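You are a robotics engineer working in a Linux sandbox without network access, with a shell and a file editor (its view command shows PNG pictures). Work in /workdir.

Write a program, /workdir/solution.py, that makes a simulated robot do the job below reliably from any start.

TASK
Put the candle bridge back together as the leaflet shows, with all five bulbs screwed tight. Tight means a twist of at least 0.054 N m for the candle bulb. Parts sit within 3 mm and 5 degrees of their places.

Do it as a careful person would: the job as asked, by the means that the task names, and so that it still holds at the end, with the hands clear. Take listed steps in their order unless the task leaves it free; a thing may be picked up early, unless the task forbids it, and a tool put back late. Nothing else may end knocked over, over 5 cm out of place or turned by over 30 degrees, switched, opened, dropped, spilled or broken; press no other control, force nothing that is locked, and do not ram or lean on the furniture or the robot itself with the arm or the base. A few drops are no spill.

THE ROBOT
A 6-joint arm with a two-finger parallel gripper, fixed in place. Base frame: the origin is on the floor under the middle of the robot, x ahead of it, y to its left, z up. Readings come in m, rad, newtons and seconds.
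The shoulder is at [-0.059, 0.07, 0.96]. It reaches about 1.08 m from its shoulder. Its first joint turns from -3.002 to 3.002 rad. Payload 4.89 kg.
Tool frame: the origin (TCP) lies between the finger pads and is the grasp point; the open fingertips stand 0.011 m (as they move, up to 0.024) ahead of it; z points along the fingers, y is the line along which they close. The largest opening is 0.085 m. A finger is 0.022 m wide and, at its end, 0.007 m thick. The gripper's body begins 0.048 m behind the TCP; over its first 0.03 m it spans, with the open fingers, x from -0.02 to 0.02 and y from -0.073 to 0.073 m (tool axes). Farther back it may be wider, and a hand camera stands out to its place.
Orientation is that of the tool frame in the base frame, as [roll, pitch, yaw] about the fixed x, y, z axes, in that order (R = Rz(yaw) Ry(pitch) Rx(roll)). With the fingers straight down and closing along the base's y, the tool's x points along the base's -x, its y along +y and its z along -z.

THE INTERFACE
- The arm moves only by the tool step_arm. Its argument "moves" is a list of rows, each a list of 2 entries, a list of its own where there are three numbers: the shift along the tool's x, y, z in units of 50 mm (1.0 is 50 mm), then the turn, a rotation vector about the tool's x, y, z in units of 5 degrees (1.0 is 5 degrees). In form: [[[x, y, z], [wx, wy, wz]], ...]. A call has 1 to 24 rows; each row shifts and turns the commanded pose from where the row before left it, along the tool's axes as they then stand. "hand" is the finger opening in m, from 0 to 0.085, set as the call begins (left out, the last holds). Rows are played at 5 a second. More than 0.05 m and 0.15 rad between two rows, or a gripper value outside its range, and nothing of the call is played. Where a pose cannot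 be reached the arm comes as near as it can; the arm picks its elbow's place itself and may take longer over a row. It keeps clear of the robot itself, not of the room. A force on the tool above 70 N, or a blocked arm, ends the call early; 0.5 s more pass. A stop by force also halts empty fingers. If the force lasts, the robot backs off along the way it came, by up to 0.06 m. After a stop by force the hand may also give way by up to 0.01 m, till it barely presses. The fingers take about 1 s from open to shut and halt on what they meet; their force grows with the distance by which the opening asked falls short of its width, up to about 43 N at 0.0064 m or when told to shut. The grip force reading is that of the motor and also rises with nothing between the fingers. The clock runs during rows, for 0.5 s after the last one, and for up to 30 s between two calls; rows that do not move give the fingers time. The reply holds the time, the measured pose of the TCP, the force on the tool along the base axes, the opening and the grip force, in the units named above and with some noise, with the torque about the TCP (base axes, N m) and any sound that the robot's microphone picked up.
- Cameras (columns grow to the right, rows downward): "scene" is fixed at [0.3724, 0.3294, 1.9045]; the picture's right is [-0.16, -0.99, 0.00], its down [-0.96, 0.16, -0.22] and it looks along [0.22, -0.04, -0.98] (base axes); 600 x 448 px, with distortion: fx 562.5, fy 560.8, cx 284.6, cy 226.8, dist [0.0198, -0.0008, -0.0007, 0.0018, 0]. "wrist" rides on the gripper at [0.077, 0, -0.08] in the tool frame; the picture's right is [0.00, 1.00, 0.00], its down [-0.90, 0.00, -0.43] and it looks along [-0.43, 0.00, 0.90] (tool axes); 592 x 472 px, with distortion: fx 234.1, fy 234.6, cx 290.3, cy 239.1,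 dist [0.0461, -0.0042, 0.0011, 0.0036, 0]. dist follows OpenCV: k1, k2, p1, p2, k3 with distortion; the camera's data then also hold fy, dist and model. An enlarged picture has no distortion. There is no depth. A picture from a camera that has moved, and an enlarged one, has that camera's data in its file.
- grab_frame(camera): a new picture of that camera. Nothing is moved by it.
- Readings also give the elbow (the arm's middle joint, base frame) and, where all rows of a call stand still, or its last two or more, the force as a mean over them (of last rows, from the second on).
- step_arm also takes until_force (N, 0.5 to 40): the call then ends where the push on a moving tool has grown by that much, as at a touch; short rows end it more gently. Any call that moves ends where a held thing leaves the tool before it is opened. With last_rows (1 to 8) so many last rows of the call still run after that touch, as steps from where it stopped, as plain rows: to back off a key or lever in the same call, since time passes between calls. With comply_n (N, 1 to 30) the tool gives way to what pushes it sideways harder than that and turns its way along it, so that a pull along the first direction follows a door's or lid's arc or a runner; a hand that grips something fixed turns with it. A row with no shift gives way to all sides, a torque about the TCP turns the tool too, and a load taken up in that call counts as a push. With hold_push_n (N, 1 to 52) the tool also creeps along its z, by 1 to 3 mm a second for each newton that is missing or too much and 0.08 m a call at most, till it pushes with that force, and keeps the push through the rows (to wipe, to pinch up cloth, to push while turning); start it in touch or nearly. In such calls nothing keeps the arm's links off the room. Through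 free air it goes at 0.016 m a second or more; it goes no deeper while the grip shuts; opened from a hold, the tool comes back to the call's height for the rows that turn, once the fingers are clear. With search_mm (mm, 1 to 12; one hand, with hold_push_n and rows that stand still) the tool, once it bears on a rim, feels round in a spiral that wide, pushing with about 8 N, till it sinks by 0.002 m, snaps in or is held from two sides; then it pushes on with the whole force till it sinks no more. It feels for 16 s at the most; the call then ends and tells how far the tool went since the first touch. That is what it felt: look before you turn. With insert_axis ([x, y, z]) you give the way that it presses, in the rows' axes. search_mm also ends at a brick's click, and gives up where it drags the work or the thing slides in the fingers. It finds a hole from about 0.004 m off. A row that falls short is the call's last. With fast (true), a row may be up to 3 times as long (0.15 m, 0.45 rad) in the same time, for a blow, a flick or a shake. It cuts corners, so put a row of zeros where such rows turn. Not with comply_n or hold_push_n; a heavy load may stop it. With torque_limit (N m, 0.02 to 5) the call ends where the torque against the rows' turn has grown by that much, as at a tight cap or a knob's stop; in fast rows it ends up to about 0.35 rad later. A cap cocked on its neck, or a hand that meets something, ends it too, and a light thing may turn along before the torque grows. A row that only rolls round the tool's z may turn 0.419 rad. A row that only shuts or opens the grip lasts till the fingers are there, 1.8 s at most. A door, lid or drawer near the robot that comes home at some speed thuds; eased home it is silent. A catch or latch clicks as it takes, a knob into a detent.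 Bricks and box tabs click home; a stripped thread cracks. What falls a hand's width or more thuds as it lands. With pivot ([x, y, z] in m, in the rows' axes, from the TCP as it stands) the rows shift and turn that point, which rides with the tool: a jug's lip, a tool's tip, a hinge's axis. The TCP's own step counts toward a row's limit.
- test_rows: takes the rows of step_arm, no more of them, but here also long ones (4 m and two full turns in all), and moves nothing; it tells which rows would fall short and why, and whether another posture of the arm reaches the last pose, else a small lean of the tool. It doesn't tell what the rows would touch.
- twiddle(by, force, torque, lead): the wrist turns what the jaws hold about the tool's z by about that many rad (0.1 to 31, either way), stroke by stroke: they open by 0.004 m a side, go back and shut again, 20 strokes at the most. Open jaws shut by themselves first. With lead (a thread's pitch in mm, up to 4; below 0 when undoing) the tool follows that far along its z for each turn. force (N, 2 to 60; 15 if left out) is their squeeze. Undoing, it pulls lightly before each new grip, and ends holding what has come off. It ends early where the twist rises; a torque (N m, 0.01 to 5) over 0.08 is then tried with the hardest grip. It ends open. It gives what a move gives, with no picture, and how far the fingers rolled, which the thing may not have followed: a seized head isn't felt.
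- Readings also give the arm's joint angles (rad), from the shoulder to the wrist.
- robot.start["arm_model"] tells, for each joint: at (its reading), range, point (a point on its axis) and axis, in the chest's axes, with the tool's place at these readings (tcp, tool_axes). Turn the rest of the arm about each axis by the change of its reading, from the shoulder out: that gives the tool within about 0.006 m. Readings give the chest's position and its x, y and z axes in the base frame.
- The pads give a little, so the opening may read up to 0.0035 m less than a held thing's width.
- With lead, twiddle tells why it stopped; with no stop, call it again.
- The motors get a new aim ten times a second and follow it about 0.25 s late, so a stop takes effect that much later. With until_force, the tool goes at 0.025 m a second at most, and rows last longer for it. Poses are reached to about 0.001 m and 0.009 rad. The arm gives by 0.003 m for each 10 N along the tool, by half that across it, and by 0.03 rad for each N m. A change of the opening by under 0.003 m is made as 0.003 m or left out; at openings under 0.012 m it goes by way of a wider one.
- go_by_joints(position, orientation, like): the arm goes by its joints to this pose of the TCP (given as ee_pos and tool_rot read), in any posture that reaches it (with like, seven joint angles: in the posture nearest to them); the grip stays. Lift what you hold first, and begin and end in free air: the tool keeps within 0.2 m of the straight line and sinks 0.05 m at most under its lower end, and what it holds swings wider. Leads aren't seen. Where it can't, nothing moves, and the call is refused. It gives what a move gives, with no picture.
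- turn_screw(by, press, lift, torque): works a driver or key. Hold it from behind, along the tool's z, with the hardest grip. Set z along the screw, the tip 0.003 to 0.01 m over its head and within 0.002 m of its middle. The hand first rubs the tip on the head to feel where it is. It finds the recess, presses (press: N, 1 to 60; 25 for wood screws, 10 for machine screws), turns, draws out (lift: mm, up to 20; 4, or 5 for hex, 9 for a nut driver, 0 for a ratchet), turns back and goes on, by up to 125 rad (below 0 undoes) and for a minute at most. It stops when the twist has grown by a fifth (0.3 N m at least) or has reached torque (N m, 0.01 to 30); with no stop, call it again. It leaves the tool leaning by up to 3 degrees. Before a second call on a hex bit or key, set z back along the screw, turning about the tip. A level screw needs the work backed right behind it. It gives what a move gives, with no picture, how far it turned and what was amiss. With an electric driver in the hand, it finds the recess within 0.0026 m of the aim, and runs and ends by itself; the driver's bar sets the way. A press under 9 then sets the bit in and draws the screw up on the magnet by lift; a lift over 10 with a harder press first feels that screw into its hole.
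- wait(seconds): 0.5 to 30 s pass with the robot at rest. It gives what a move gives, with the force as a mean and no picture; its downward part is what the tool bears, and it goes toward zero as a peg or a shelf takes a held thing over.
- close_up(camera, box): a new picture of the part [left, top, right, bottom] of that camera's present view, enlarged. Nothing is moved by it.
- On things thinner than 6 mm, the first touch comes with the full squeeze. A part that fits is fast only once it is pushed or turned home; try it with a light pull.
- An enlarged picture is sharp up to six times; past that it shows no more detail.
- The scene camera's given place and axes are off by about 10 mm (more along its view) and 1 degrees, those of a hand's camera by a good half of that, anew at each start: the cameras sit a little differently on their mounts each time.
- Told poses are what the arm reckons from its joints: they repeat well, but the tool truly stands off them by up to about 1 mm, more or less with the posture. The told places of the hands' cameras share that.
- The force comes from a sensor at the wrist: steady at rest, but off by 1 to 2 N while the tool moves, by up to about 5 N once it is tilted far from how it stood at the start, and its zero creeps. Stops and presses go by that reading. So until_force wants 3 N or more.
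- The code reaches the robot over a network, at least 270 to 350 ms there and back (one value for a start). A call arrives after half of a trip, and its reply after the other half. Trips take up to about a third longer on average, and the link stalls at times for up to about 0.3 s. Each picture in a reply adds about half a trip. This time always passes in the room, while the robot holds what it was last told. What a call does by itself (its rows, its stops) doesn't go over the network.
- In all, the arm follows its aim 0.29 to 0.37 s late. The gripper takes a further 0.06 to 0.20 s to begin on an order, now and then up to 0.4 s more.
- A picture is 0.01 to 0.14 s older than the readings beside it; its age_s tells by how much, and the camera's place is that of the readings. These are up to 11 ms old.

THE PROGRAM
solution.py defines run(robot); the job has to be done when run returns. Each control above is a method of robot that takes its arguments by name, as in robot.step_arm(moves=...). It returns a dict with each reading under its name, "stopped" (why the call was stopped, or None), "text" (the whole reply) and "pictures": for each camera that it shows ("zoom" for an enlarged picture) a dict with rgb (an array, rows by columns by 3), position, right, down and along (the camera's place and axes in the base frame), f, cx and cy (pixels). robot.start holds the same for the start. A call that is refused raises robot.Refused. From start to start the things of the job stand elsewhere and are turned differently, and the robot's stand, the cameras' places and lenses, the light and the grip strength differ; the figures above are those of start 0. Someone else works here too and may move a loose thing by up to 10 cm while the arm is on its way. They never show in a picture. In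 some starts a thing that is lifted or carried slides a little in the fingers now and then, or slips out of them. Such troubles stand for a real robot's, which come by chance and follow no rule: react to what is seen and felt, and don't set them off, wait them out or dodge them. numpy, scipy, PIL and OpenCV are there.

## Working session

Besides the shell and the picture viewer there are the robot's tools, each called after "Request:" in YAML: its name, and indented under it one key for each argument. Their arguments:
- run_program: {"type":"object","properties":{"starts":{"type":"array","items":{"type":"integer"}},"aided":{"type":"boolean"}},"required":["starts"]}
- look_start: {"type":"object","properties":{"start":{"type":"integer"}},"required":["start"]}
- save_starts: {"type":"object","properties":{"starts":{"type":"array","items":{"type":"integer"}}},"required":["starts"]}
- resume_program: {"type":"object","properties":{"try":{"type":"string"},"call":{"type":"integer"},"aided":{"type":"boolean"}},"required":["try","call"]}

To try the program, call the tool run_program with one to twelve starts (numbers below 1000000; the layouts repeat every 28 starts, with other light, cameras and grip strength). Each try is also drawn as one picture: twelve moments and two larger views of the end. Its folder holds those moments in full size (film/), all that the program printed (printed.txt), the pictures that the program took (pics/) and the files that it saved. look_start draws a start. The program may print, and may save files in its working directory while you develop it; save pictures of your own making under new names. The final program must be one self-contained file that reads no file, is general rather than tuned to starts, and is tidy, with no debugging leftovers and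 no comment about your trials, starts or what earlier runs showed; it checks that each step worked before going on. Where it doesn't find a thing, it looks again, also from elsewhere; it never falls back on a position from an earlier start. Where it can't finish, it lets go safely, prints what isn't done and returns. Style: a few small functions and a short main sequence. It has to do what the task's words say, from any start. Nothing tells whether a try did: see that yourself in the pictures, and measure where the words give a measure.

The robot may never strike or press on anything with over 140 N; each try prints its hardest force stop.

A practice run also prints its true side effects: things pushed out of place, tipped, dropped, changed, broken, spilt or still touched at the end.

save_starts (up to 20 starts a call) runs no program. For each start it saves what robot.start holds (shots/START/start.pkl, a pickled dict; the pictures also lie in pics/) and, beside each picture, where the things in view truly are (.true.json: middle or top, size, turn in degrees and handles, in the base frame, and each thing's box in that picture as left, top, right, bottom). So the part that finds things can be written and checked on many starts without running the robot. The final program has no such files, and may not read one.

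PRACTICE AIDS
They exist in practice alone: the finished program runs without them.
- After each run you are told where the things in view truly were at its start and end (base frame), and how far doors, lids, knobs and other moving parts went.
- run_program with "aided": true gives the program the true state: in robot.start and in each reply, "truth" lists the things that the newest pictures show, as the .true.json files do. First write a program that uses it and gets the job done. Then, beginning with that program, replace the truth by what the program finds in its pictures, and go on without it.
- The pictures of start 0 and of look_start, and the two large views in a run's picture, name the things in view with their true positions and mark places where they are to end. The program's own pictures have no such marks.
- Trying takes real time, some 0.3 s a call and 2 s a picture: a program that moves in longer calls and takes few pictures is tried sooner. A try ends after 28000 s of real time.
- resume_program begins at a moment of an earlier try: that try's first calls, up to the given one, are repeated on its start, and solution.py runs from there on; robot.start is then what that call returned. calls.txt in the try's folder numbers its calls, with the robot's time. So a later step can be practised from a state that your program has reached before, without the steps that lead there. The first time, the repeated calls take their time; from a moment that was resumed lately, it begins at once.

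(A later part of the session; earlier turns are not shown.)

```bash
cd /workdir; wc -l src/*.py; cat src/10_base.py src/20_shapes.py src/30_arm.py
```

```text
   104 src/10_base.py
   223 src/20_shapes.py
   212 src/30_arm.py
   123 src/40_view.py
   171 src/50_fit.py
    97 src/60_scene.py
   115 src/65_parts.py
    78 src/70_plan.py
   303 src/75_grasp.py
   555 src/80_job.py
  1981 total
"""Put the candle bridge together: drip rings, sleeves, bulbs (screwed tight), firs and the toadstool.

Every thing on the table has a shape model. The models are fitted to pictures of the wrist camera, and
grasps and paths are planned against them. Lengths are in m, except in the shape tables (mm).
"""
import functools
import itertools
from collections import namedtuple

import cv2
import numpy as np
from scipy.optimize import least_squares
from scipy.spatial.transform import Rotation

MM, DEG = 0.001, np.pi / 180
X, Y, UP = np.eye(3)
RANDOM = np.random.default_rng(1)


class Trouble(Exception):
    """A step did not work; the caller may look again and try anew."""


class Astray(Trouble):
    """Something is not where it is thought to be; the whole table needs another look."""


# ---------------------------------------------------------------- geometry

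def dot(a, b):
    return np.einsum('...i,...i->...', a, b)


def length(v):
    return np.sqrt(dot(v, v))


def unit(v):
    return v / np.maximum(length(v), 1e-12)[..., None]


def angle(a, b):
    return np.arccos(np.clip(dot(unit(a), unit(b)), -1, 1))


def heading(yaw, rise=0.0):
    """Unit vectors of the given compass direction and angle over the horizon."""
    return np.stack(np.broadcast_arrays(np.cos(yaw) * np.cos(rise), np.sin(yaw) * np.cos(rise), np.sin(rise)), -1)


def pose(place=(0, 0, 0), axes=np.eye(3)):
    place = np.asarray(place, float)
    result = np.zeros(np.broadcast_shapes(place.shape[:-1], axes.shape[:-2]) + (4, 4))
    result[..., :3, :3], result[..., :3, 3], result[..., 3, 3] = axes, place, 1
    return result


def turn(vector):
    vector = np.asarray(vector, float)
    return Rotation.from_rotvec(vector.reshape(-1, 3)).as_matrix().reshape(vector.shape + (3,))


def turn_between(a, b):
    """Rotation vector that takes pose a to pose b, in the axes of a."""
    return Rotation.from_matrix(np.swapaxes(a[..., :3, :3], -1, -2) @ b[..., :3, :3]).as_rotvec()


def axes_from(z, towards_x):
    y = unit(np.cross(z, towards_x))
    return np.stack(np.broadcast_arrays(np.cross(y, z), y, z), -1)


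def inverse(frame):
    axes = np.swapaxes(frame[..., :3, :3], -1, -2)
    return pose(-np.einsum('...ij,...j->...i', axes, frame[..., :3, 3]), axes)


def carry(frame, points):
    """Points of a frame (or of each of many frames) in the outer frame."""
    origin = frame[..., None, :3, 3] if frame.ndim > 2 else frame[:3, 3]
    return points @ np.swapaxes(frame[..., :3, :3], -1, -2) + origin


def shifted(frame, by):
    return pose(frame[..., :3, 3] + by, frame[..., :3, :3])


def nudged(frame, change, about):
    """The frame shifted by change[:3] and turned by change[3:] about a point, all in outer axes."""
    rotation = turn(change[..., 3:])
    arm = np.einsum('...ij,...j->...i', rotation, frame[..., :3, 3] - about)
    return pose(about + change[..., :3] + arm, rotation @ frame[..., :3, :3])


def spaced(start, end, step):
    """Middles of the equal pieces, each at most a step long, between two points."""
    start, end = np.atleast_1d(start).astype(float), np.atleast_1d(end).astype(float)
    count = max(1, int(np.ceil(length(end - start) / step)))
    return start + (end - start) * ((np.arange(count) + 0.5) / count)[:, None]


def ramp(values, zero, one):
    return np.clip((values - zero) / (one - zero), 0, 1)


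# ---------------------------------------------------------------- shapes

class Box:
    """A cuboid between two corners (mm); the colour is that of its top."""

    def __init__(self, low, high, colour=None, seen=True):
        self.low, self.high = np.array(low) * MM, np.array(high) * MM
        self.colour, self.seen = colour, seen
        self.hull = np.array(list(itertools.product(*zip(self.low, self.high))))

    def distance(self, points):
        over = np.maximum(self.low - points, points - self.high)
        return length(np.maximum(over, 0)) + np.minimum(functools.reduce(np.maximum, over.T), 0)

    def outline(self, eye, step):
        edges = [(a, b) for a, b in itertools.combinations(self.hull, 2) if np.count_nonzero(a - b) == 1]
        lines = [spaced(a, b, step) for a, b in edges]
        return np.vstack(lines), np.vstack([0 * line + unit(b - a) for line, (a, b) in zip(lines, edges)])

    def patches(self):
        xs, ys = (spaced(self.low[k], self.high[k], 0.025)[:, 0] for k in (0, 1))
        points = np.array(list(itertools.product(xs, ys, [self.high[2]])))
        return points, 0 * points + UP * np.prod((self.high - self.low)[:2]) / len(points)


class Lathe:
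    """A turned body with an upright axis; the profile (radius, height in mm) runs outward at the bottom.

    The corners of the profile with the given numbers (or else all) are sharp enough to be seen as rims.
    """
    CELL, MARGIN = 0.2 * MM, 20 * MM

    def __init__(self, profile, colour=None, at=(0, 0, 0), seen=True, sharp=None):
        self.profile, self.at = np.array(profile, float) * MM, np.array(at) * MM
        self.colour, self.seen = colour, seen
        self.sides = list(zip(self.profile, self.profile[1:]))
        self.sharp = range(len(profile)) if sharp is None else sharp
        self.hull = np.vstack([self.circle(r, z, 12)[0] for r, z in self.profile])
        self.low, self.high = self.hull.min(0), self.hull.max(0)
        self.corner = np.array([0, self.profile[:, 1].min() - self.MARGIN])
        size = np.int32((self.profile.max(0) + self.MARGIN - self.corner) / self.CELL)
        solid = np.zeros(size[::-1], np.uint8)
        cv2.fillPoly(solid, [np.int32(np.round((self.profile - self.corner) / self.CELL))], 1)
        outside, inside = (cv2.distanceTransform(mask, cv2.DIST_L2, 5) for mask in (1 - solid, solid))
        self.table = (outside - np.maximum(inside - 1, 0)) * self.CELL

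    def circle(self, radius, height, count):
        outward = heading((np.arange(count) + 0.5) * 2 * np.pi / count)
        return self.at + radius * outward + height * UP, outward

    def distance(self, points):
        local = points - self.at
        cells = (np.stack([np.hypot(local[..., 0], local[..., 1]), local[..., 2]], -1) - self.corner) / self.CELL
        near = np.clip(cells, 0, np.array(self.table.shape[::-1]) - 1)
        column, row = np.moveaxis(np.int32(near + 0.5), -1, 0)
        return self.table[row, column] + length(cells - near) * self.CELL

    def outline(self, eye, step):
        """Points and tangents of the rims and of the lines where the surface turns away from the eye."""
        points, tangents, eye = [], [], eye - self.at
        for k in np.flatnonzero(self.profile[:-1, 0] > 0):
            rim, outward = self.circle(*self.profile[k], max(12, int(2 * np.pi * self.profile[k, 0] / step)))
            before, after = (dot((b - a)[1] * outward - (b - a)[0] * UP, eye + self.at - rim) for a, b in (self.sides[k - 1], self.sides[k]))
            shown = (before * after < 0) | (k in self.sharp)
            points.append(rim[shown])
            tangents.append(np.cross(UP, outward[shown]))
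        for a, b in self.sides:
            (r, z), (dr, dz) = spaced(a, b, min(step, 5 * MM)).T, unit(b - a)
            cosine = (r[0] + dr * (eye[2] - z[0]) / dz) / max(np.hypot(*eye[:2]), 1e-6) if dz > 0.1 else 1
            for side in (-1, 1) if abs(cosine) < 1 and length(b - a) > 1.5 * MM else ():
                outward = heading(np.arctan2(eye[1], eye[0]) + side * np.arccos(cosine))
                points.append(self.at + r[:, None] * outward + z[:, None] * UP)
                tangents.append(np.tile(dr * outward + dz * UP, (len(r), 1)))
        return np.vstack(points), np.vstack(tangents)

    def patches(self):
        """Points of the surface with their normals, which are as long as the patches are large."""
        points, normals = [], []
        for a, b in self.sides:
            stations = spaced(a, b, 7 * MM)
            dr, dz = (b - a) / len(stations)
            for r, z in stations:
                ring, outward = self.circle(r, z, 8 if r < 12 * MM else 14)
                points.append(ring)
                normals.append((dz * outward - dr * UP) * 2 * np.pi * r / len(ring))
        return np.vstack(points), np.vstack(normals)


class Shape:
    """A kind of thing: solid pieces, the holes seen in them, and the coloured skin by which it is found."""

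    def __init__(self, name, pieces, holes=(), skin=None, step=3 * MM):
        self.name, self.pieces, self.holes, self.step = name, pieces, holes, step
        self.hull = np.vstack([piece.hull for piece in pieces])
        self.low, self.high = self.hull.min(0), self.hull.max(0)
        self.middle, self.corners = (self.low + self.high) / 2, Box(self.low / MM, self.high / MM).hull
        self.skin = [(piece.colour, *piece.patches()) for piece in skin or pieces if piece.colour]
        self.colour = self.skin[0][0] if self.skin else None
        self.one_side = sum(length(normals).sum() for _, _, normals in self.skin) / 4

    def distance(self, points, reach):
        """Signed distance of the points from the surface, capped at the reach."""
        result = np.full(len(points), reach)
        x, y, z = np.ascontiguousarray(points.T)
        for piece in self.pieces:
            low, high = piece.low - reach, piece.high + reach
            near = np.flatnonzero((x > low[0]) & (x < high[0]) & (y > low[1]) & (y < high[1]) & (z > low[2]) & (z < high[2]))
            if len(near):
                result[near] = np.minimum(result[near], piece.distance(points[near]))
        return result

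    def outline(self, eye):
        lines = [piece.outline(eye, self.step) for piece in [*self.pieces, *self.holes] if piece.seen]
        return np.vstack([points for points, _ in lines]), np.vstack([tangents for _, tangents in lines])


def rod(radius, height, at, **more):
    return Lathe([(0, 0), (radius, 0), (radius, height), (0, height)], at=at, **more)


def hole(radius, at):
    return Lathe([(radius, 0), (0, 0)], at=at)


RING = Shape('drip ring', [Lathe([(7.05, 0), (13, 0), (19.7, 3), (19.7, 12), (17.7, 12), (17.7, 7), (11, 4), (7.05, 4),
                                  (7.05, 0)], sharp=[3, 4, 7])],
             skin=[Lathe([(7, 1), (19.7, 3), (19.7, 12), (7, 9)], 'brass')])
SLEEVE = Shape('candle sleeve', [Lathe([(8, 0), (9.22, 0), (9.22, 59.5), (8, 59.5), (7, 58.5), (7, 1), (8, 0)],
                                       sharp=[1, 2, 4, 5])],
               skin=[Lathe([(7, 0), (9.2, 0), (9.2, 59.5), (7, 59.5)], 'cream')])
BULB = Shape('candle bulb', [Lathe([(0, 0), (1.9, 0), (4.35, 2.5), (4.35, 10.3), (6.85, 10.3), (7.57, 13), (7.6, 24),
                                    (6.6, 31), (5, 39), (1.15, 50.4), (0, 50.4)], sharp=[4])],
             skin=[Lathe([(0, 10.3), (7.5, 11), (7.6, 24), (5, 39), (1.2, 50.4)], 'white'),
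                   Lathe([(0, 0), (4.35, 2), (4.35, 10.3)], 'brass')])
FIR = Shape('fir tree', [Lathe([(0, 0), (4, 0), (4, 12), (10, 12), (10, 26), (15.9, 26), (15.9, 30.9), (10.2, 42),
                                (13.45, 42), (13.45, 46.9), (7.9, 57), (9.95, 57), (9.95, 61.9), (1, 75), (0, 75)],
                               sharp=[1, 3, 5])],
            skin=[Lathe([(10, 26), (15.9, 26), (15.5, 31), (12, 47), (9, 62), (1, 75)], 'green')])
TOADSTOOL = Shape('toadstool', [Lathe([(0, 0), (4, 0), (4, 12), (9.6, 12), (8.55, 36), (16.95, 36), (16.95, 44.5),
                                       (13.5, 50), (8.7, 54), (4, 56), (0, 56)], sharp=[1, 3, 5])],
                  skin=[Lathe([(8.5, 36), (17, 36), (17, 44.5), (13.5, 50), (4, 56), (0, 56)], 'red'),
                        Lathe([(4, 12), (9.6, 12), (9.3, 20)], 'white')])

POSTS = [(-140, 30, 108.8), (140, 30, 108.8), (-70, 30, 135.8), (70, 30, 135.8), (0, 30, 162.8)]
BRIDGE_HOLES = [(-105, -32, 20), (105, -32, 20), (0, -32, 20)]
BRIDGE_MARKS = np.array([*POSTS, *BRIDGE_HOLES]) * MM
POST_LENGTH = 64
BRIDGE_BLOCKS = [Box((x - 34.5, 8.5, z - 88), (x + 34.5, 51.5, z - POST_LENGTH), 'red') for x, _, z in POSTS]
BRIDGE = Shape('candle bridge',
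               [Box((-175, -58, 3), (175, 58, 20), 'wood'), *BRIDGE_BLOCKS,
                *[rod(6.5, POST_LENGTH, (x, y, z - POST_LENGTH)) for x, y, z in POSTS]],
               holes=[hole(4.1, at) for at in BRIDGE_HOLES] + [hole(4.9, at) for at in POSTS],
               skin=[*BRIDGE_BLOCKS, Box((-175, -58, 0), (175, 0, 20), 'wood')], step=10 * MM)
PEG_BOARD = Shape('peg board', [Box((-75, -140, 0), (75, 140, 12), 'wood'),
                                *[rod(6.25, 13, (-42, y, 12), colour='wood') for y in range(-110, 111, 55)]], step=10 * MM)
HOLE_BOARD = Shape('hole board', [Box((-75, -140, 0), (75, 140, 22), 'wood')],
                   holes=[hole(5.25, (-40, y, 22)) for y in range(-110, 111, 55)]
                   + [hole(4.5, (35, y, 22)) for y in (-90, 0, 90)], step=10 * MM)
VALVE_RACK = Shape('valve rack', [Box((-90, -150, 0), (90, 150, 24), 'wood'), Box((6, -122, 24), (34, -102, 44)),
                                  *[rod(19, top - 24, (x, y, 24), seen=False) for x in (-62, 0, 62)
                                    for y, top in ((-34, 82), (38, 95), (113, 113))]], step=10 * MM)
LEAFLET = Shape('leaflet', [Box((-210, 0, -3), (210, 301, 0))], step=15 * MM,
                skin=[*[Box((x - 38, y, -1), (x + 38, y + 22, 0), 'print') for x in (-150, -50, 50, 150) for y in (48, 173)],
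                      *[Box((-200, y, -1), (200, y + 20, 0), 'paper') for y in (115, 235)]])
LEAFLET_SLOPE = 60.4 * DEG
TABLE = Shape('table', [Box((0, 0, -30), (2400, 700, 0))], step=15 * MM)
SURROUNDINGS = Shape('wall and radio', [Box((-500, -1000, -700), (0, 1500, 1500)), Box((1175, 130, 0), (1800, 420, 140)),
                                        Box((1140, 430, 0), (1800, 660, 280))])
TABLE_FROM_RACK = pose((-1.052, -0.198, 0))


class Thing:
    """A shape at a pose in the base frame."""

    def __init__(self, shape, frame):
        self.shape, self.pose = shape, frame

    @property
    def middle(self):
        return carry(self.pose, self.shape.middle)

    @property
    def axis(self):
        return self.pose[:3, 2]

    @property
    def hull(self):
        return carry(self.pose, self.shape.hull)

    def distance(self, points, reach):
        return self.shape.distance(carry(inverse(self.pose), points), reach)


def without(things, *left_out):
    return [thing for thing in things if thing not in left_out]


def distance_to(things, points, reach):
    """Distance of each point from the nearest of the things, capped at the reach."""
    flat = points.reshape(-1, 3)
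    result = np.full(len(flat), reach)
    x, y, z = columns = np.ascontiguousarray(flat.T)
    least, most = columns.min(1, initial=np.inf), columns.max(1, initial=-np.inf)
    for thing in things:
        corners = thing.pose[:3, :3] @ thing.shape.corners.T + thing.pose[:3, 3:]
        low, high = corners.min(1) - reach, corners.max(1) + reach
        if np.all(low < most) and np.all(high > least):
            near = np.flatnonzero((z < high[2]) & (x > low[0]) & (x < high[0]) & (y > low[1]) & (y < high[1]))
            if len(near):
                result[near] = np.minimum(result[near], thing.distance(flat[near], reach))
    return result.reshape(points.shape[:-1])


SIGHT_STEPS = np.concatenate([[1, 2, 3.2, 4.6, 6.2, 8, 10, 12.5, 15, 18], np.arange(22, 130, 6), np.arange(130, 320, 10)]) * MM


def in_sight(points, eye, things):
    """Tells for each point whether no thing lies between it and the eye."""
    along = np.minimum(SIGHT_STEPS, length(eye - points)[..., None])
    rays = points[..., None, :] + along[..., None] * unit(eye - points)[..., None, :]
    return np.all(distance_to(things, rays, 5 * MM) > np.minimum(0.025 * along - 0.45 * MM, 3 * MM), -1)


# ---------------------------------------------------------------- the arm's and the hand's geometry

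SHOULDER = np.array([0.06, 0, 0.96])
UPPER_ARM, FOREARM, WRIST_SIDE, WRIST_DROP, HAND_LENGTH = 0.425, 0.3922, 0.1337, 0.0998, 0.2421
JOINT_LOW = np.array([-2.9, -1.5, 0.2, -1.1, 0.3, -2.98])
JOINT_HIGH = np.array([2.9, 1.9, 2.7, 4.7, 2.85, 2.98])
WIDE_OPEN = 0.085


def arm_points(joints):
    """Elbow, forearm's end, the two wrist centres, and the tool's pose."""
    q = np.moveaxis(joints, -1, 0)
    left = heading(q[0] + np.pi / 2)
    elbow = SHOULDER + UPPER_ARM * heading(q[0], np.pi / 2 - q[1])
    end = elbow + FOREARM * heading(q[0], np.pi / 2 - q[1] - q[2])
    drop = heading(q[0], q[3] - q[1] - q[2])
    z = np.cos(q[4])[..., None] * left + np.sin(q[4])[..., None] * np.cross(left, drop)
    x = -np.cos(q[5])[..., None] * drop - np.sin(q[5])[..., None] * np.cross(z, drop)
    inner = end + WRIST_SIDE * left
    outer = inner + WRIST_DROP * drop
    return elbow, end, inner, outer, pose(outer + HAND_LENGTH * z, axes_from(z, x))


def tool_at(joints):
    return arm_points(joints)[-1]


def joints_for(tool):
    """Joint angles (elbow up) for tool poses; NaN where a pose is out of reach."""
    x, z = tool[..., :3, 0], tool[..., :3, 2]
    wrist = tool[..., :3, 3] - HAND_LENGTH * z - SHOULDER
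    with np.errstate(invalid='ignore', divide='ignore'):
        swing = np.arctan2(wrist[..., 1], wrist[..., 0]) - np.arcsin(WRIST_SIDE / length(wrist[..., :2]))
        ahead, left = heading(swing), heading(swing + np.pi / 2)
        drop = unit(np.cross(z, left))
        end = wrist - WRIST_DROP * drop
        out, high = dot(end, ahead), end[..., 2]
        bend = np.arccos((out ** 2 + high ** 2 - UPPER_ARM ** 2 - FOREARM ** 2) / (2 * UPPER_ARM * FOREARM))
        lift = np.arctan2(out, high) - np.arctan2(FOREARM * np.sin(bend), UPPER_ARM + FOREARM * np.cos(bend))
        joints = np.stack([swing, lift, bend, lift + bend + np.arctan2(drop[..., 2], dot(drop, ahead)),
                           angle(z, left), np.arctan2(-dot(x, np.cross(z, drop)), -dot(x, drop))], -1)
        return np.where(np.all((joints > JOINT_LOW) & (joints < JOINT_HIGH), -1)[..., None], joints, np.nan)


def fingertip(opening):
    """How far the fingertips stand ahead of the TCP."""
    return np.sqrt(0.0575 ** 2 - (opening / 2 - 0.0057) ** 2) - 0.033


def hand_boxes(opening):
    """Corners of the boxes that enclose what the wrist camera sees of the hand, the four of the fingers first."""
    h, t = opening / 2 / MM, fingertip(opening) / MM
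    finger = [Box((-11, h, t - 38), (11, h + 7.5, t)), Box((-7, h, t - 38), (7, h + 13, t - 6)),
              Box((-19, 0.75 * h, -70), (19, h + 30, t - 35)), Box((-20, 0, -80), (20, 75, -49))]
    return [box.hull * side for box in finger for side in ([1, 1, 1], [1, -1, 1])]


def finger_spheres(opening):
    """Centres and radii of the spheres and bare points that stand for the fingers: their corners, and the rest."""
    h, t = opening / 2 / MM, fingertip(opening) / MM
    grid = itertools.product
    corners = [*grid((-11, 11), [h + 7.5], [t], [0]), *grid((-7, 7), [h + 13], [t - 6], [0])]
    rest = [*grid((-11, -5.5, 0, 5.5, 11), [h], [t], [0]), *grid((-5.5, 0, 5.5), [h + 7.5], [t], [0]),
            *grid((-11, 11), (h, h + 7.5), t - np.array([5, 10, 16, 22, 29, 36]), [0]),
            *grid((-7, 0, 7), [h + 3.75], t - np.array([4, 11, 18, 25, 32]), [3.75]),
            *grid([0], [h + 6.5], t - np.array([12, 19, 26, 33]), [6.5]),
            *grid((-7, 7), [h + 13], t - np.array([16, 26]), [0])]
    return [np.vstack([finger, np.array(finger) * [1, -1, 1, 1]]) * MM for finger in (corners, rest)]


def hand_spheres(opening):
    """The same for the knuckles, the palm, the hand's body and the camera, with some room to spare."""
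    h, t = opening / 2 / MM, fingertip(opening) / MM
    grid = itertools.product
    return MM * np.array([*grid((-9, 9), (-h - 20, -0.75 * h - 12, 0.75 * h + 12, h + 20), [t - 48], [13]),
                          *grid((-3, 3), (-52, -26, 0, 26, 52), (-70, -88), [23]),
                          *grid([0], [0], (-115, -140, -165), [44]), (0, 0, -200, 52),
                          (83, 0, -101, 26), (55, 0, -112, 19), *grid([-43], [0], (-92, -111), [19])])


def room_for_spheres(centres, radii, things, enough):
    return (distance_to(things, centres, enough + radii.max()) - radii).min(-1)


def room_for_hand(tools, opening, things, enough=12 * MM):
    """Least distance between the hand and the things for each tool pose, up to what is enough; negative in touch."""
    room = np.full(len(tools), enough)
    corners, fingers = finger_spheres(opening)
    for spheres in corners, hand_spheres(opening), fingers:
        free = room > 0
        room[free] = np.minimum(room[free], room_for_spheres(carry(tools[free], spheres[:, :3]), spheres[:, 3], things, enough))
    return room


def room_for_arm(joints, things, enough=12 * MM):
    """The same for the arm's links; negative where the arm is folded too tightly or there is no posture."""
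    valid = np.isfinite(joints[:, 0])
    elbow, end, inner, outer, tools = arm_points(joints[valid])
    forearm = np.stack([elbow + (end - elbow) * share for share in np.linspace(0, 1, 7)], 1)
    links = np.concatenate([forearm, np.stack([(end + inner) / 2, inner, (inner + outer) / 2, outer], 1)], 1)
    hand = carry(tools, np.array([[0, 0, 0], [0.085, 0, -0.1], [0, 0, -0.1], [0, 0, -HAND_LENGTH]]))
    apart = (length(hand[:, :, None] - forearm[:, None]).min(2) - [0.125, 0.1, 0.125, 0.125]).min(1)
    off_column = length((np.concatenate([hand, links[:, -5:]], 1) - SHOULDER)[..., :2]).min(1) - 0.2
    result = np.full(len(joints), -1.0)
    result[valid] = np.where(np.minimum(apart, off_column) > 0,
                             room_for_spheres(links, np.full(links.shape[1], 0.07), things, enough), -1)
    return np.minimum(result, enough)


def joint_line(start, end):
    """Postures along a straight line in joint space, close enough together to be played as rows."""
    count = max(1, int(np.abs(end - start).max() / 0.14))
    while True:
        joints = np.linspace(start, end, count + 1)
        tools = tool_at(joints)
        excess = max(length(np.diff(tools[:, :3, 3], axis=0)).max() / 0.044,
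                     length(turn_between(tools[:-1], tools[1:])).max() / 0.135)
        if excess <= 1:
            return joints[1:]
        count = int(np.ceil(count * excess))


def straight_line(start, end, step):
    """Tool poses from one pose (left out) to another."""
    rotation, shift = turn_between(start, end), end[:3, 3] - start[:3, 3]
    count = max(1, int(np.ceil(max(length(shift), 0.33 * length(rotation)) / step)))
    shares = np.arange(1, count + 1)[:, None] / count
    return pose(start[:3, 3] + shares * shift, start[:3, :3] @ turn(shares * rotation))


def eased(start, tools):
    """The tool poses, ending in two short steps, which the arm follows more exactly than a long one."""
    last = np.diff(np.concatenate([start[None], tools])[-2:, :3, 3], axis=0)[0]
    if length(last) < 6.6 * MM:
        return tools
    return np.concatenate([tools[:-1], shifted(tools[-1], np.array([-4.4, -2.2, 0])[:, None] * MM * unit(last))])


# ---------------------------------------------------------------- talking to the robot

STILL = [[0, 0, 0], [0, 0, 0]]


class Arm:
    """The robot's controls, and its latest readings."""

    def __init__(self, robot):
        self.robot = robot
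        self.read(robot.start)
        self.lens = robot.start['pictures']['wrist']
        self.camera = Camera()
        self.camera_on_tool = inverse(self.tool) @ camera_pose(self.lens)

    def read(self, reply):
        self.tool = pose(reply['ee_pos'], Rotation.from_euler('xyz', reply['tool_rot']).as_matrix())
        self.joints = np.delete(reply['joint angles'], 2)
        self.opening = float(np.clip(reply['gripper_width'], 0, WIDE_OPEN))
        self.force = np.array(reply['ft_force'])  # NOTE(
        return reply

    def ask(self, control, **arguments):
        try:
            return getattr(self.robot, control)(**arguments)
        except self.robot.Refused as refusal:
            raise Trouble(f'{control} was refused: {refusal}') from refusal

    def do(self, control, **arguments):
        return self.read(self.ask(control, **arguments))

    def follow(self, tools, **options):
        """Move through tool poses. Returns why the arm stopped early, or None."""
        tools = eased(self.tool, np.concatenate([straight_line(self.tool, tools[0], 0.045), tools[1:]]))
        while len(tools):
            chain, tools = np.concatenate([self.tool[None], tools[:22]]), tools[22:]
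            shifts = (inverse(chain[:-1]) @ chain[1:])[:, :3, 3] / 0.05
            turns = turn_between(chain[:-1], chain[1:]) / (5 * DEG)
            reply = self.do('step_arm', moves=np.stack([shifts, turns], 1).tolist() + [STILL, STILL], **options)
            if reply['stopped']:
                return reply['stopped']
            if length(self.tool[:3, 3] - chain[-1, :3, 3]) > 5 * MM or length(turn_between(self.tool, chain[-1])) > 0.04:
                return 'the arm fell short'
        return None

    def move(self, target, step=0.02, **options):
        return self.follow(straight_line(self.tool, target, step), **options)

    def set_opening(self, opening):
        self.do('step_arm', moves=[STILL], hand=float(np.clip(opening, 0, WIDE_OPEN)))

    def feel(self, way):
        """Press the held part along a way and feel round in a spiral till it sinks in."""
        return self.do('step_arm', moves=[STILL], hold_push_n=6, search_mm=4, insert_axis=(way @ self.tool[:3, :3]).tolist())

    def look(self, points=None):
        """An enlarged picture of the wrist camera that holds the given points, or else the whole of its view."""
        size = np.array(self.lens['rgb'].shape[1::-1])
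        low, high, distance = np.zeros(2), size, 0.5
        if points is not None:
            local = carry(inverse(self.tool @ self.camera_on_tool @ self.camera.correction), points)
            flat = np.clip(local[:, :2] / np.maximum(local[:, 2:], 0.01), -1.3, 1.3)
            pixels = flat * (1 + self.lens['dist'][0] * dot(flat, flat))[:, None] * self.lens['f']
            pixels = np.clip(pixels + [self.lens['cx'], self.lens['cy']], 0, size)
            half = size / 2 * np.clip((np.ptp(pixels, axis=0) / size).max(), 1 / 6, 1)
            middle = np.clip((pixels.min(0) + pixels.max(0)) / 2, half, size - half)
            low, high, distance = middle - half, middle + half, max(local[:, 2].mean(), 0.1)
        picture = self.ask('close_up', camera='wrist', box=[int(edge) for edge in (*low, *high)])['pictures']['zoom']
        axes = camera_pose(picture)[:3, :3] @ self.camera_on_tool[:3, :3].T
        tool = pose(self.tool[:3, 3], axes)
        picture = dict(picture, position=carry(tool, self.camera_on_tool[:3, 3]))
        return View(self.camera, picture, tool, self.opening, distance)
```

```bash
cd /workdir; cat src/40_view.py src/50_fit.py
```

```text
# ---------------------------------------------------------------- pictures

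def colour_map(name, rgb, grey, bulb_size):
    """How much (0 to 1) each pixel looks like the named colour, given the grey in which the table is shown."""
    red, green, blue = np.moveaxis(np.log(np.float32(rgb / grey) + 0.04), -1, 0)
    redness, yellowness = red - green, green - blue
    redness_at_most = redness + 0.2 * ramp(rgb[..., 0], 245, 253)
    if name == 'wood':
        return ramp(yellowness + 0.06 * ramp(rgb[..., 1], 245, 253), 0.12, 0.22) * ramp(redness_at_most, 0.03, 0.08) * ramp(redness, 0.5, 0.4)
    if name == 'red':
        return ramp(redness - np.maximum(yellowness, 0), 0.12, 0.28)
    if name == 'print':
        return ramp(redness_at_most + yellowness, 0.12, 0.25) * ramp(rgb[..., 2], 235, 215)
    if name == 'paper':
        return ramp(green, -0.4, 0.4) * ramp(red - blue, 0.25, 0.15)
    if name == 'green':
        return ramp(redness_at_most, -0.1, -0.25) * ramp(yellowness, 0, 0.1)
    if name == 'brass':
        glare = np.maximum(ramp(green, 0.7, 0.85), ramp(rgb[..., 2], 225, 245))
        return np.maximum(ramp(yellowness - redness, 0.25, 0.4) * ramp(redness_at_most, -0.08, 0), glare)
    if name == 'cream':
        lit = ramp(yellowness, 0.08, 0.14) * ramp(yellowness, 0.5, 0.4) * ramp(green, -0.6, -0.3)
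        return np.maximum(lit * ramp(redness_at_most, -0.05, 0) * ramp(redness, 0.18, 0.12), 0.4 * colour_map('wood', rgb, grey, bulb_size))
    ground = cv2.morphologyEx(blue, cv2.MORPH_OPEN, np.ones((bulb_size, bulb_size), np.uint8))
    return ramp(blue - ground, 0.08, 0.25) * ramp(yellowness, 0.2, 0.13) * ramp(np.abs(redness), 0.2, 0.12) * ramp(green, -0.5, -0.1)


class Camera:
    """What is learnt about the wrist camera: its true place on its mount and how it shows the table's grey."""

    def __init__(self):
        self.mount, self.grey = np.zeros(6), np.full(3, 90.0)

    @property
    def correction(self):
        return pose(self.mount[:3], turn(self.mount[3:]))


def camera_pose(picture):
    return pose(picture['position'], np.column_stack([picture[axis] for axis in ('right', 'down', 'along')]))


class View:
    """An enlarged picture of the wrist camera, with the hand masked out."""

    def __init__(self, camera, picture, tool, opening, distance=0.4):
        self.camera, self.tool, self.distance = camera, tool, distance
        self.rgb = np.asarray(picture['rgb'])[..., :3]
        self.focal, self.centre = picture['f'], np.array([picture['cx'], picture['cy']])
        self.told = camera_pose(picture)
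        self.smooth = cv2.GaussianBlur(self.rgb.astype(np.float32), (0, 0), 0.8)
        self.mask(hand_boxes(opening), 3 * MM)

    def mask(self, boxes, margin):
        """Leave out the pixels that these boxes of the hand cover."""
        self.free = 1 - np.float32(self.cover([carry(self.tool, box) for box in boxes], margin))
        self.depth, self.colours = 9 * self.free, {}

    @property
    def pose(self):
        return self.told @ self.camera.correction

    @property
    def eye(self):
        return self.pose[:3, 3]

    def project(self, points):
        """Pixels and depths of points of the base frame."""
        local = carry(inverse(self.pose), points)
        depth = np.maximum(local[..., 2], 0.01)
        return self.centre + self.focal * local[..., :2] / depth[..., None], depth

    def rays(self, pixels):
        """Directions of the lines of sight through some pixels, scaled to unit depth."""
        return np.column_stack([(pixels - self.centre) / self.focal, np.ones(len(pixels))]) @ self.pose[:3, :3].T

    def holds(self, points, border=0):
        pixels, _ = self.project(points)
        return np.all((pixels > border) & (pixels < np.array(self.free.shape[::-1]) - border), -1)

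    def hide_behind(self, things):
        """Note for each pixel how deep the camera can see before it meets the hand or one of the things."""
        self.depth = 9 * self.free
        for thing in things:
            eye = carry(inverse(thing.pose), self.eye)
            for piece in thing.shape.pieces:
                rows, columns = np.nonzero(self.cover([carry(thing.pose, piece.hull)]))
                rays = self.rays(np.column_stack([columns, rows])) @ thing.pose[:3, :3] + 1e-9
                entry = np.minimum((piece.low - eye) / rays, (piece.high - eye) / rays).max(1)
                self.depth[rows, columns] = np.minimum(self.depth[rows, columns], entry)

    def cover(self, clouds, margin=0.0):
        """Mask of the convex hulls of some clouds of points."""
        mask = np.zeros(self.rgb.shape[:2], np.uint8)
        for cloud in clouds:
            pixels, depth = self.project(cloud)
            hull = cv2.convexHull(np.int32(np.clip(np.round(pixels), -8000, 8000)))
            cv2.fillConvexPoly(mask, hull, 1)
            cv2.polylines(mask, [hull], True, 1, int(np.clip(2 * margin * self.focal / depth.max(), 1, 200)))
        return mask

    def silhouette(self, things, margin=0.0, but=None):
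        """Mask of the things, without their pieces of one colour."""
        return self.cover([carry(thing.pose, piece.hull) for thing in things for piece in thing.shape.pieces
                           if not but or piece.colour != but], margin)

    def colour(self, name):
        """Map from -1 (not of this colour) over 0 (hidden by the hand) to 1."""
        if name not in self.colours:
            bulb_size = int(24 * MM * self.focal / self.distance) | 1
            likeness = colour_map(name, self.smooth, self.camera.grey, bulb_size)
            self.colours[name] = np.float32(2 * likeness - 1) * self.free
        return self.colours[name]


def sample(image, pixels):
    """Interpolated values of an image; zero outside it."""
    flat = np.float32(pixels.reshape(-1, 2))
    padded = np.vstack([flat, np.zeros((-len(flat) % 1000, 2), np.float32)]).reshape(-1, 1000, 2)
    values = cv2.remap(image, padded, None, cv2.INTER_LINEAR)
    return values.reshape((-1,) + image.shape[2:])[:len(flat)].reshape(pixels.shape[:-1] + image.shape[2:])


# ---------------------------------------------------------------- fitting shapes to pictures

# A spread is a matrix whose rows are the likely errors of a pose: a shift and a turn, in the base frame.

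def on_table(shift, yaw, height=0.0):
    return np.diag([shift, shift, height, 0, 0, yaw])


def free_pose(shift, lean):
    return np.diag([shift, shift, shift, lean, lean, lean])


def in_axes(frame):
    """Takes a spread from the axes of a frame to those of the base."""
    return np.kron(np.eye(2), frame[:3, :3].T)


class ColourSearch:
    """Scores poses of a shape by how well its skin covers the pixels of its colours that nothing else explains."""

    def __init__(self, shape, views):
        self.shape = shape
        self.maps = {view: {name: view.colour(name).copy() for name, _, _ in shape.skin} for view in views}

    def rule_out(self, things, margin=2 * MM, but=None):
        for view, maps in self.maps.items():
            covered = view.silhouette(things, margin, but) > 0
            for image in maps.values():
                image[covered] = np.minimum(image[covered], 0)

    def tally(self, frames):
        """For each pose: the area (m2) that is seen in the right colour less that in a wrong one, and all that is seen."""
        matched, seen = np.zeros((2, len(frames)))
        middles = carry(frames, self.shape.middle[None])[:, 0]
        for view, maps in self.maps.items():
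            near = np.flatnonzero(view.holds(middles, -length(self.shape.high - self.shape.middle) * view.focal / view.distance))
            towards_eye = unit(carry(inverse(frames[near]), view.eye[None])[:, 0] - self.shape.middle)
            for name, points, normals in self.shape.skin if len(near) else ():
                pixels, depth = view.project(carry(frames[near], points))
                areas = np.maximum(towards_eye @ normals.T, 0) * (sample(view.depth, pixels) > depth - 2 * MM)
                matched[near] += dot(areas, sample(maps[name], pixels))
                seen[near] += areas.sum(-1)
        return matched, seen

    def match(self, frames):
        return self.tally(frames)[0]

    def share(self, thing):
        """The match of one thing as a share of its area in view, from -1 to 1."""
        matched, seen = self.tally(thing.pose[None])
        return matched[0] / max(seen[0], 1e-9)

    def seeds(self, frames):
        """The poses, each shifted sideways so that its skin lies behind some pixel of the shape's main colour."""
        rays = [view.rays(3.0 * np.argwhere(maps[self.shape.colour][::3, ::3] > 0.3)[:, ::-1]) for view, maps in self.maps.items()]
        eyes = np.repeat([view.eye for view in self.maps], [len(some) for some in rays], 0)
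        if not len(eyes):
            return frames[:0]
        chosen = RANDOM.integers(len(eyes), size=len(frames))
        eyes, rays = eyes[chosen], np.vstack(rays)[chosen]
        skin = np.vstack([points for name, points, _ in self.shape.skin if name == self.shape.colour])
        anchors = carry(frames, skin[RANDOM.integers(len(skin), size=(len(frames), 1))])[:, 0]
        spots = eyes + rays * ((anchors - eyes)[:, 2] / np.minimum(rays[:, 2], -0.05))[:, None]
        return shifted(frames, (spots - anchors) * [1, 1, 0])

    def best(self, seeds, spread, starts=4):
        """The best pose that is reached from the most promising seeds."""
        found = np.array([self.improve(seed, spread, tries=100) for seed in seeds[np.argsort(-self.match(seeds))[:starts]]])
        return found[self.match(found).argmax()]

    def improve(self, frame, spread, rounds=8, tries=200):
        about = carry(frame, self.shape.middle)
        return nudged(frame, climb(lambda c: self.match(nudged(frame, c, about)), spread, rounds, tries), about)


def climb(score, spread, rounds=8, tries=200):
    """Cross-entropy search for the change of pose that scores best."""
    best, mix = np.zeros(6), spread
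    for _ in range(rounds):
        changes = best + RANDOM.standard_normal((tries, len(mix))) @ mix
        changes[0] = best
        elite = changes[np.argsort(-score(changes))[:tries // 10]]
        mix = np.vstack([0.9 * (elite - best) / np.sqrt(len(elite)), 0.3 * mix])
        mix = np.linalg.qr(mix, mode='r')
        best = elite[:len(elite) // 2].mean(0)
    return best


class Edges:
    """The visible outline of a thing in one view, with the picture's edge strength across it."""
    SAMPLES = 41

    def __init__(self, thing, view, others, reach):
        points, tangents = thing.shape.outline(carry(inverse(thing.pose), view.eye))
        points, tangents = carry(thing.pose, points), tangents @ thing.pose[:3, :3].T
        pixels, depth = view.project(points)
        keep = sample(view.free, pixels) > 0.99
        keep[keep] = in_sight(points[keep], view.eye, [thing, *others])
        self.points, pixels, depth = points[keep], pixels[keep], depth[keep]
        self.view, self.count = view, keep.sum()
        if not self.count:
            return
        along = unit(view.project(self.points + 1e-4 * tangents[keep])[0] - pixels)
        across = along[:, ::-1] * [1, -1]
        self.pixel = depth / view.focal
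        self.normals = np.column_stack([across, -dot(across, pixels - view.centre) / view.focal]) @ view.pose[:3, :3].T
        self.step = np.maximum(2 * reach / self.SAMPLES, 0.5 * self.pixel)
        offsets = (np.arange(self.SAMPLES + 2) - self.SAMPLES // 2 - 1) * (self.step / self.pixel)[:, None]
        lines = pixels[:, None] + offsets[..., None] * across[:, None]
        tones = sum(sample(view.smooth, lines + k * along[:, None]) for k in (-2, 0, 2)) / 3 / view.camera.grey
        level = cv2.GaussianBlur(tones, (13, 1), 3, borderType=cv2.BORDER_REPLICATE)[:, 1:-1] + 0.05
        light = tones ** 2.2
        self.strength = np.tanh(length((light[:, 2:] - light[:, :-2]) / level ** 1.7) / 0.9)
        self.strength *= np.all((lines[:, 1:-1] > 1) & (lines[:, 1:-1] < np.array(view.free.shape[::-1]) - 2), -1)

    def slopes(self, about):
        """How the outline moves across itself as the thing shifts and turns about a point."""
        return np.hstack([self.normals, np.cross(self.points - about, self.normals)])

    def score(self, moves):
        at = np.clip(np.int32(moves / self.step + self.SAMPLES / 2), 0, self.SAMPLES - 1)
        return self.strength[np.arange(self.count), at].sum(-1)

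    def nearest(self, tolerance):
        """Offset and strength of the picture's edge that best answers each point of the outline."""
        left, middle, right = self.strength[:, :-2], self.strength[:, 1:-1], self.strength[:, 2:]
        peak = (middle > left) & (middle >= right) & (middle > 0.15)
        steps = np.arange(middle.shape[1]) - middle.shape[1] // 2
        offsets = (steps + 0.5 * (right - left) / np.maximum(2 * middle - left - right, 1e-6)) * self.step[:, None]
        tolerance = np.maximum(tolerance, self.pixel)[:, None]
        worth = peak * middle / (1 + (offsets / tolerance) ** 2) ** 2
        best = np.arange(self.count), worth.argmax(1)
        return np.where(peak[best], offsets[best], 0), worth[best]


def edges_of(thing, views, others, reach):
    found = [Edges(thing, view, [other for other in others if other is not thing], reach) for view in views]
    return [edges for edges in found if edges.count > 5]


def align(thing, views, others, spread):
    """Search the neighbourhood of a thing's pose for where its outline lies on edges."""
    outlines = edges_of(thing, views, others, 2.5 * length(spread[:, :3]).max())
    about = thing.middle
    slopes = [edges.slopes(about) for edges in outlines]
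    if outlines:
        change = climb(lambda c: sum(e.score(c @ s.T) for e, s in zip(outlines, slopes)), spread, tries=300)
        thing.pose = nudged(thing.pose, change, about)


def refine(thing, views, others, spread, tolerances, mount_spread=np.zeros((6, 6))):
    """Least-squares fit of a thing (and, if wanted, the camera's mount) to the nearest edges, within tolerances in mm.

    Returns the share of the outline that is matched.
    """
    total = np.zeros(12)
    for tolerance in np.array(tolerances) * MM:
        outlines = edges_of(thing, views, others, 3 * tolerance)
        if not outlines:
            return 0.0
        rows = np.vstack([np.hstack([edges.slopes(thing.middle) @ spread.T,
                                     -edges.slopes(edges.view.eye) @ (mount_spread @ in_axes(edges.view.pose)).T])
                          for edges in outlines])
        offsets, worth = np.hstack([edges.nearest(tolerance) for edges in outlines])
        weighted = rows.T * worth / (np.concatenate([edges.pixel for edges in outlines]) ** 2 + (0.3 * MM) ** 2)
        change = np.linalg.solve(weighted @ rows + np.eye(12), weighted @ offsets - total)
        total += change
        thing.pose = nudged(thing.pose, change[:6] @ spread, thing.middle)
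        outlines[0].view.camera.mount += change[6:] @ mount_spread
    return np.mean(ramp(worth, 0.05, 0.25))
```

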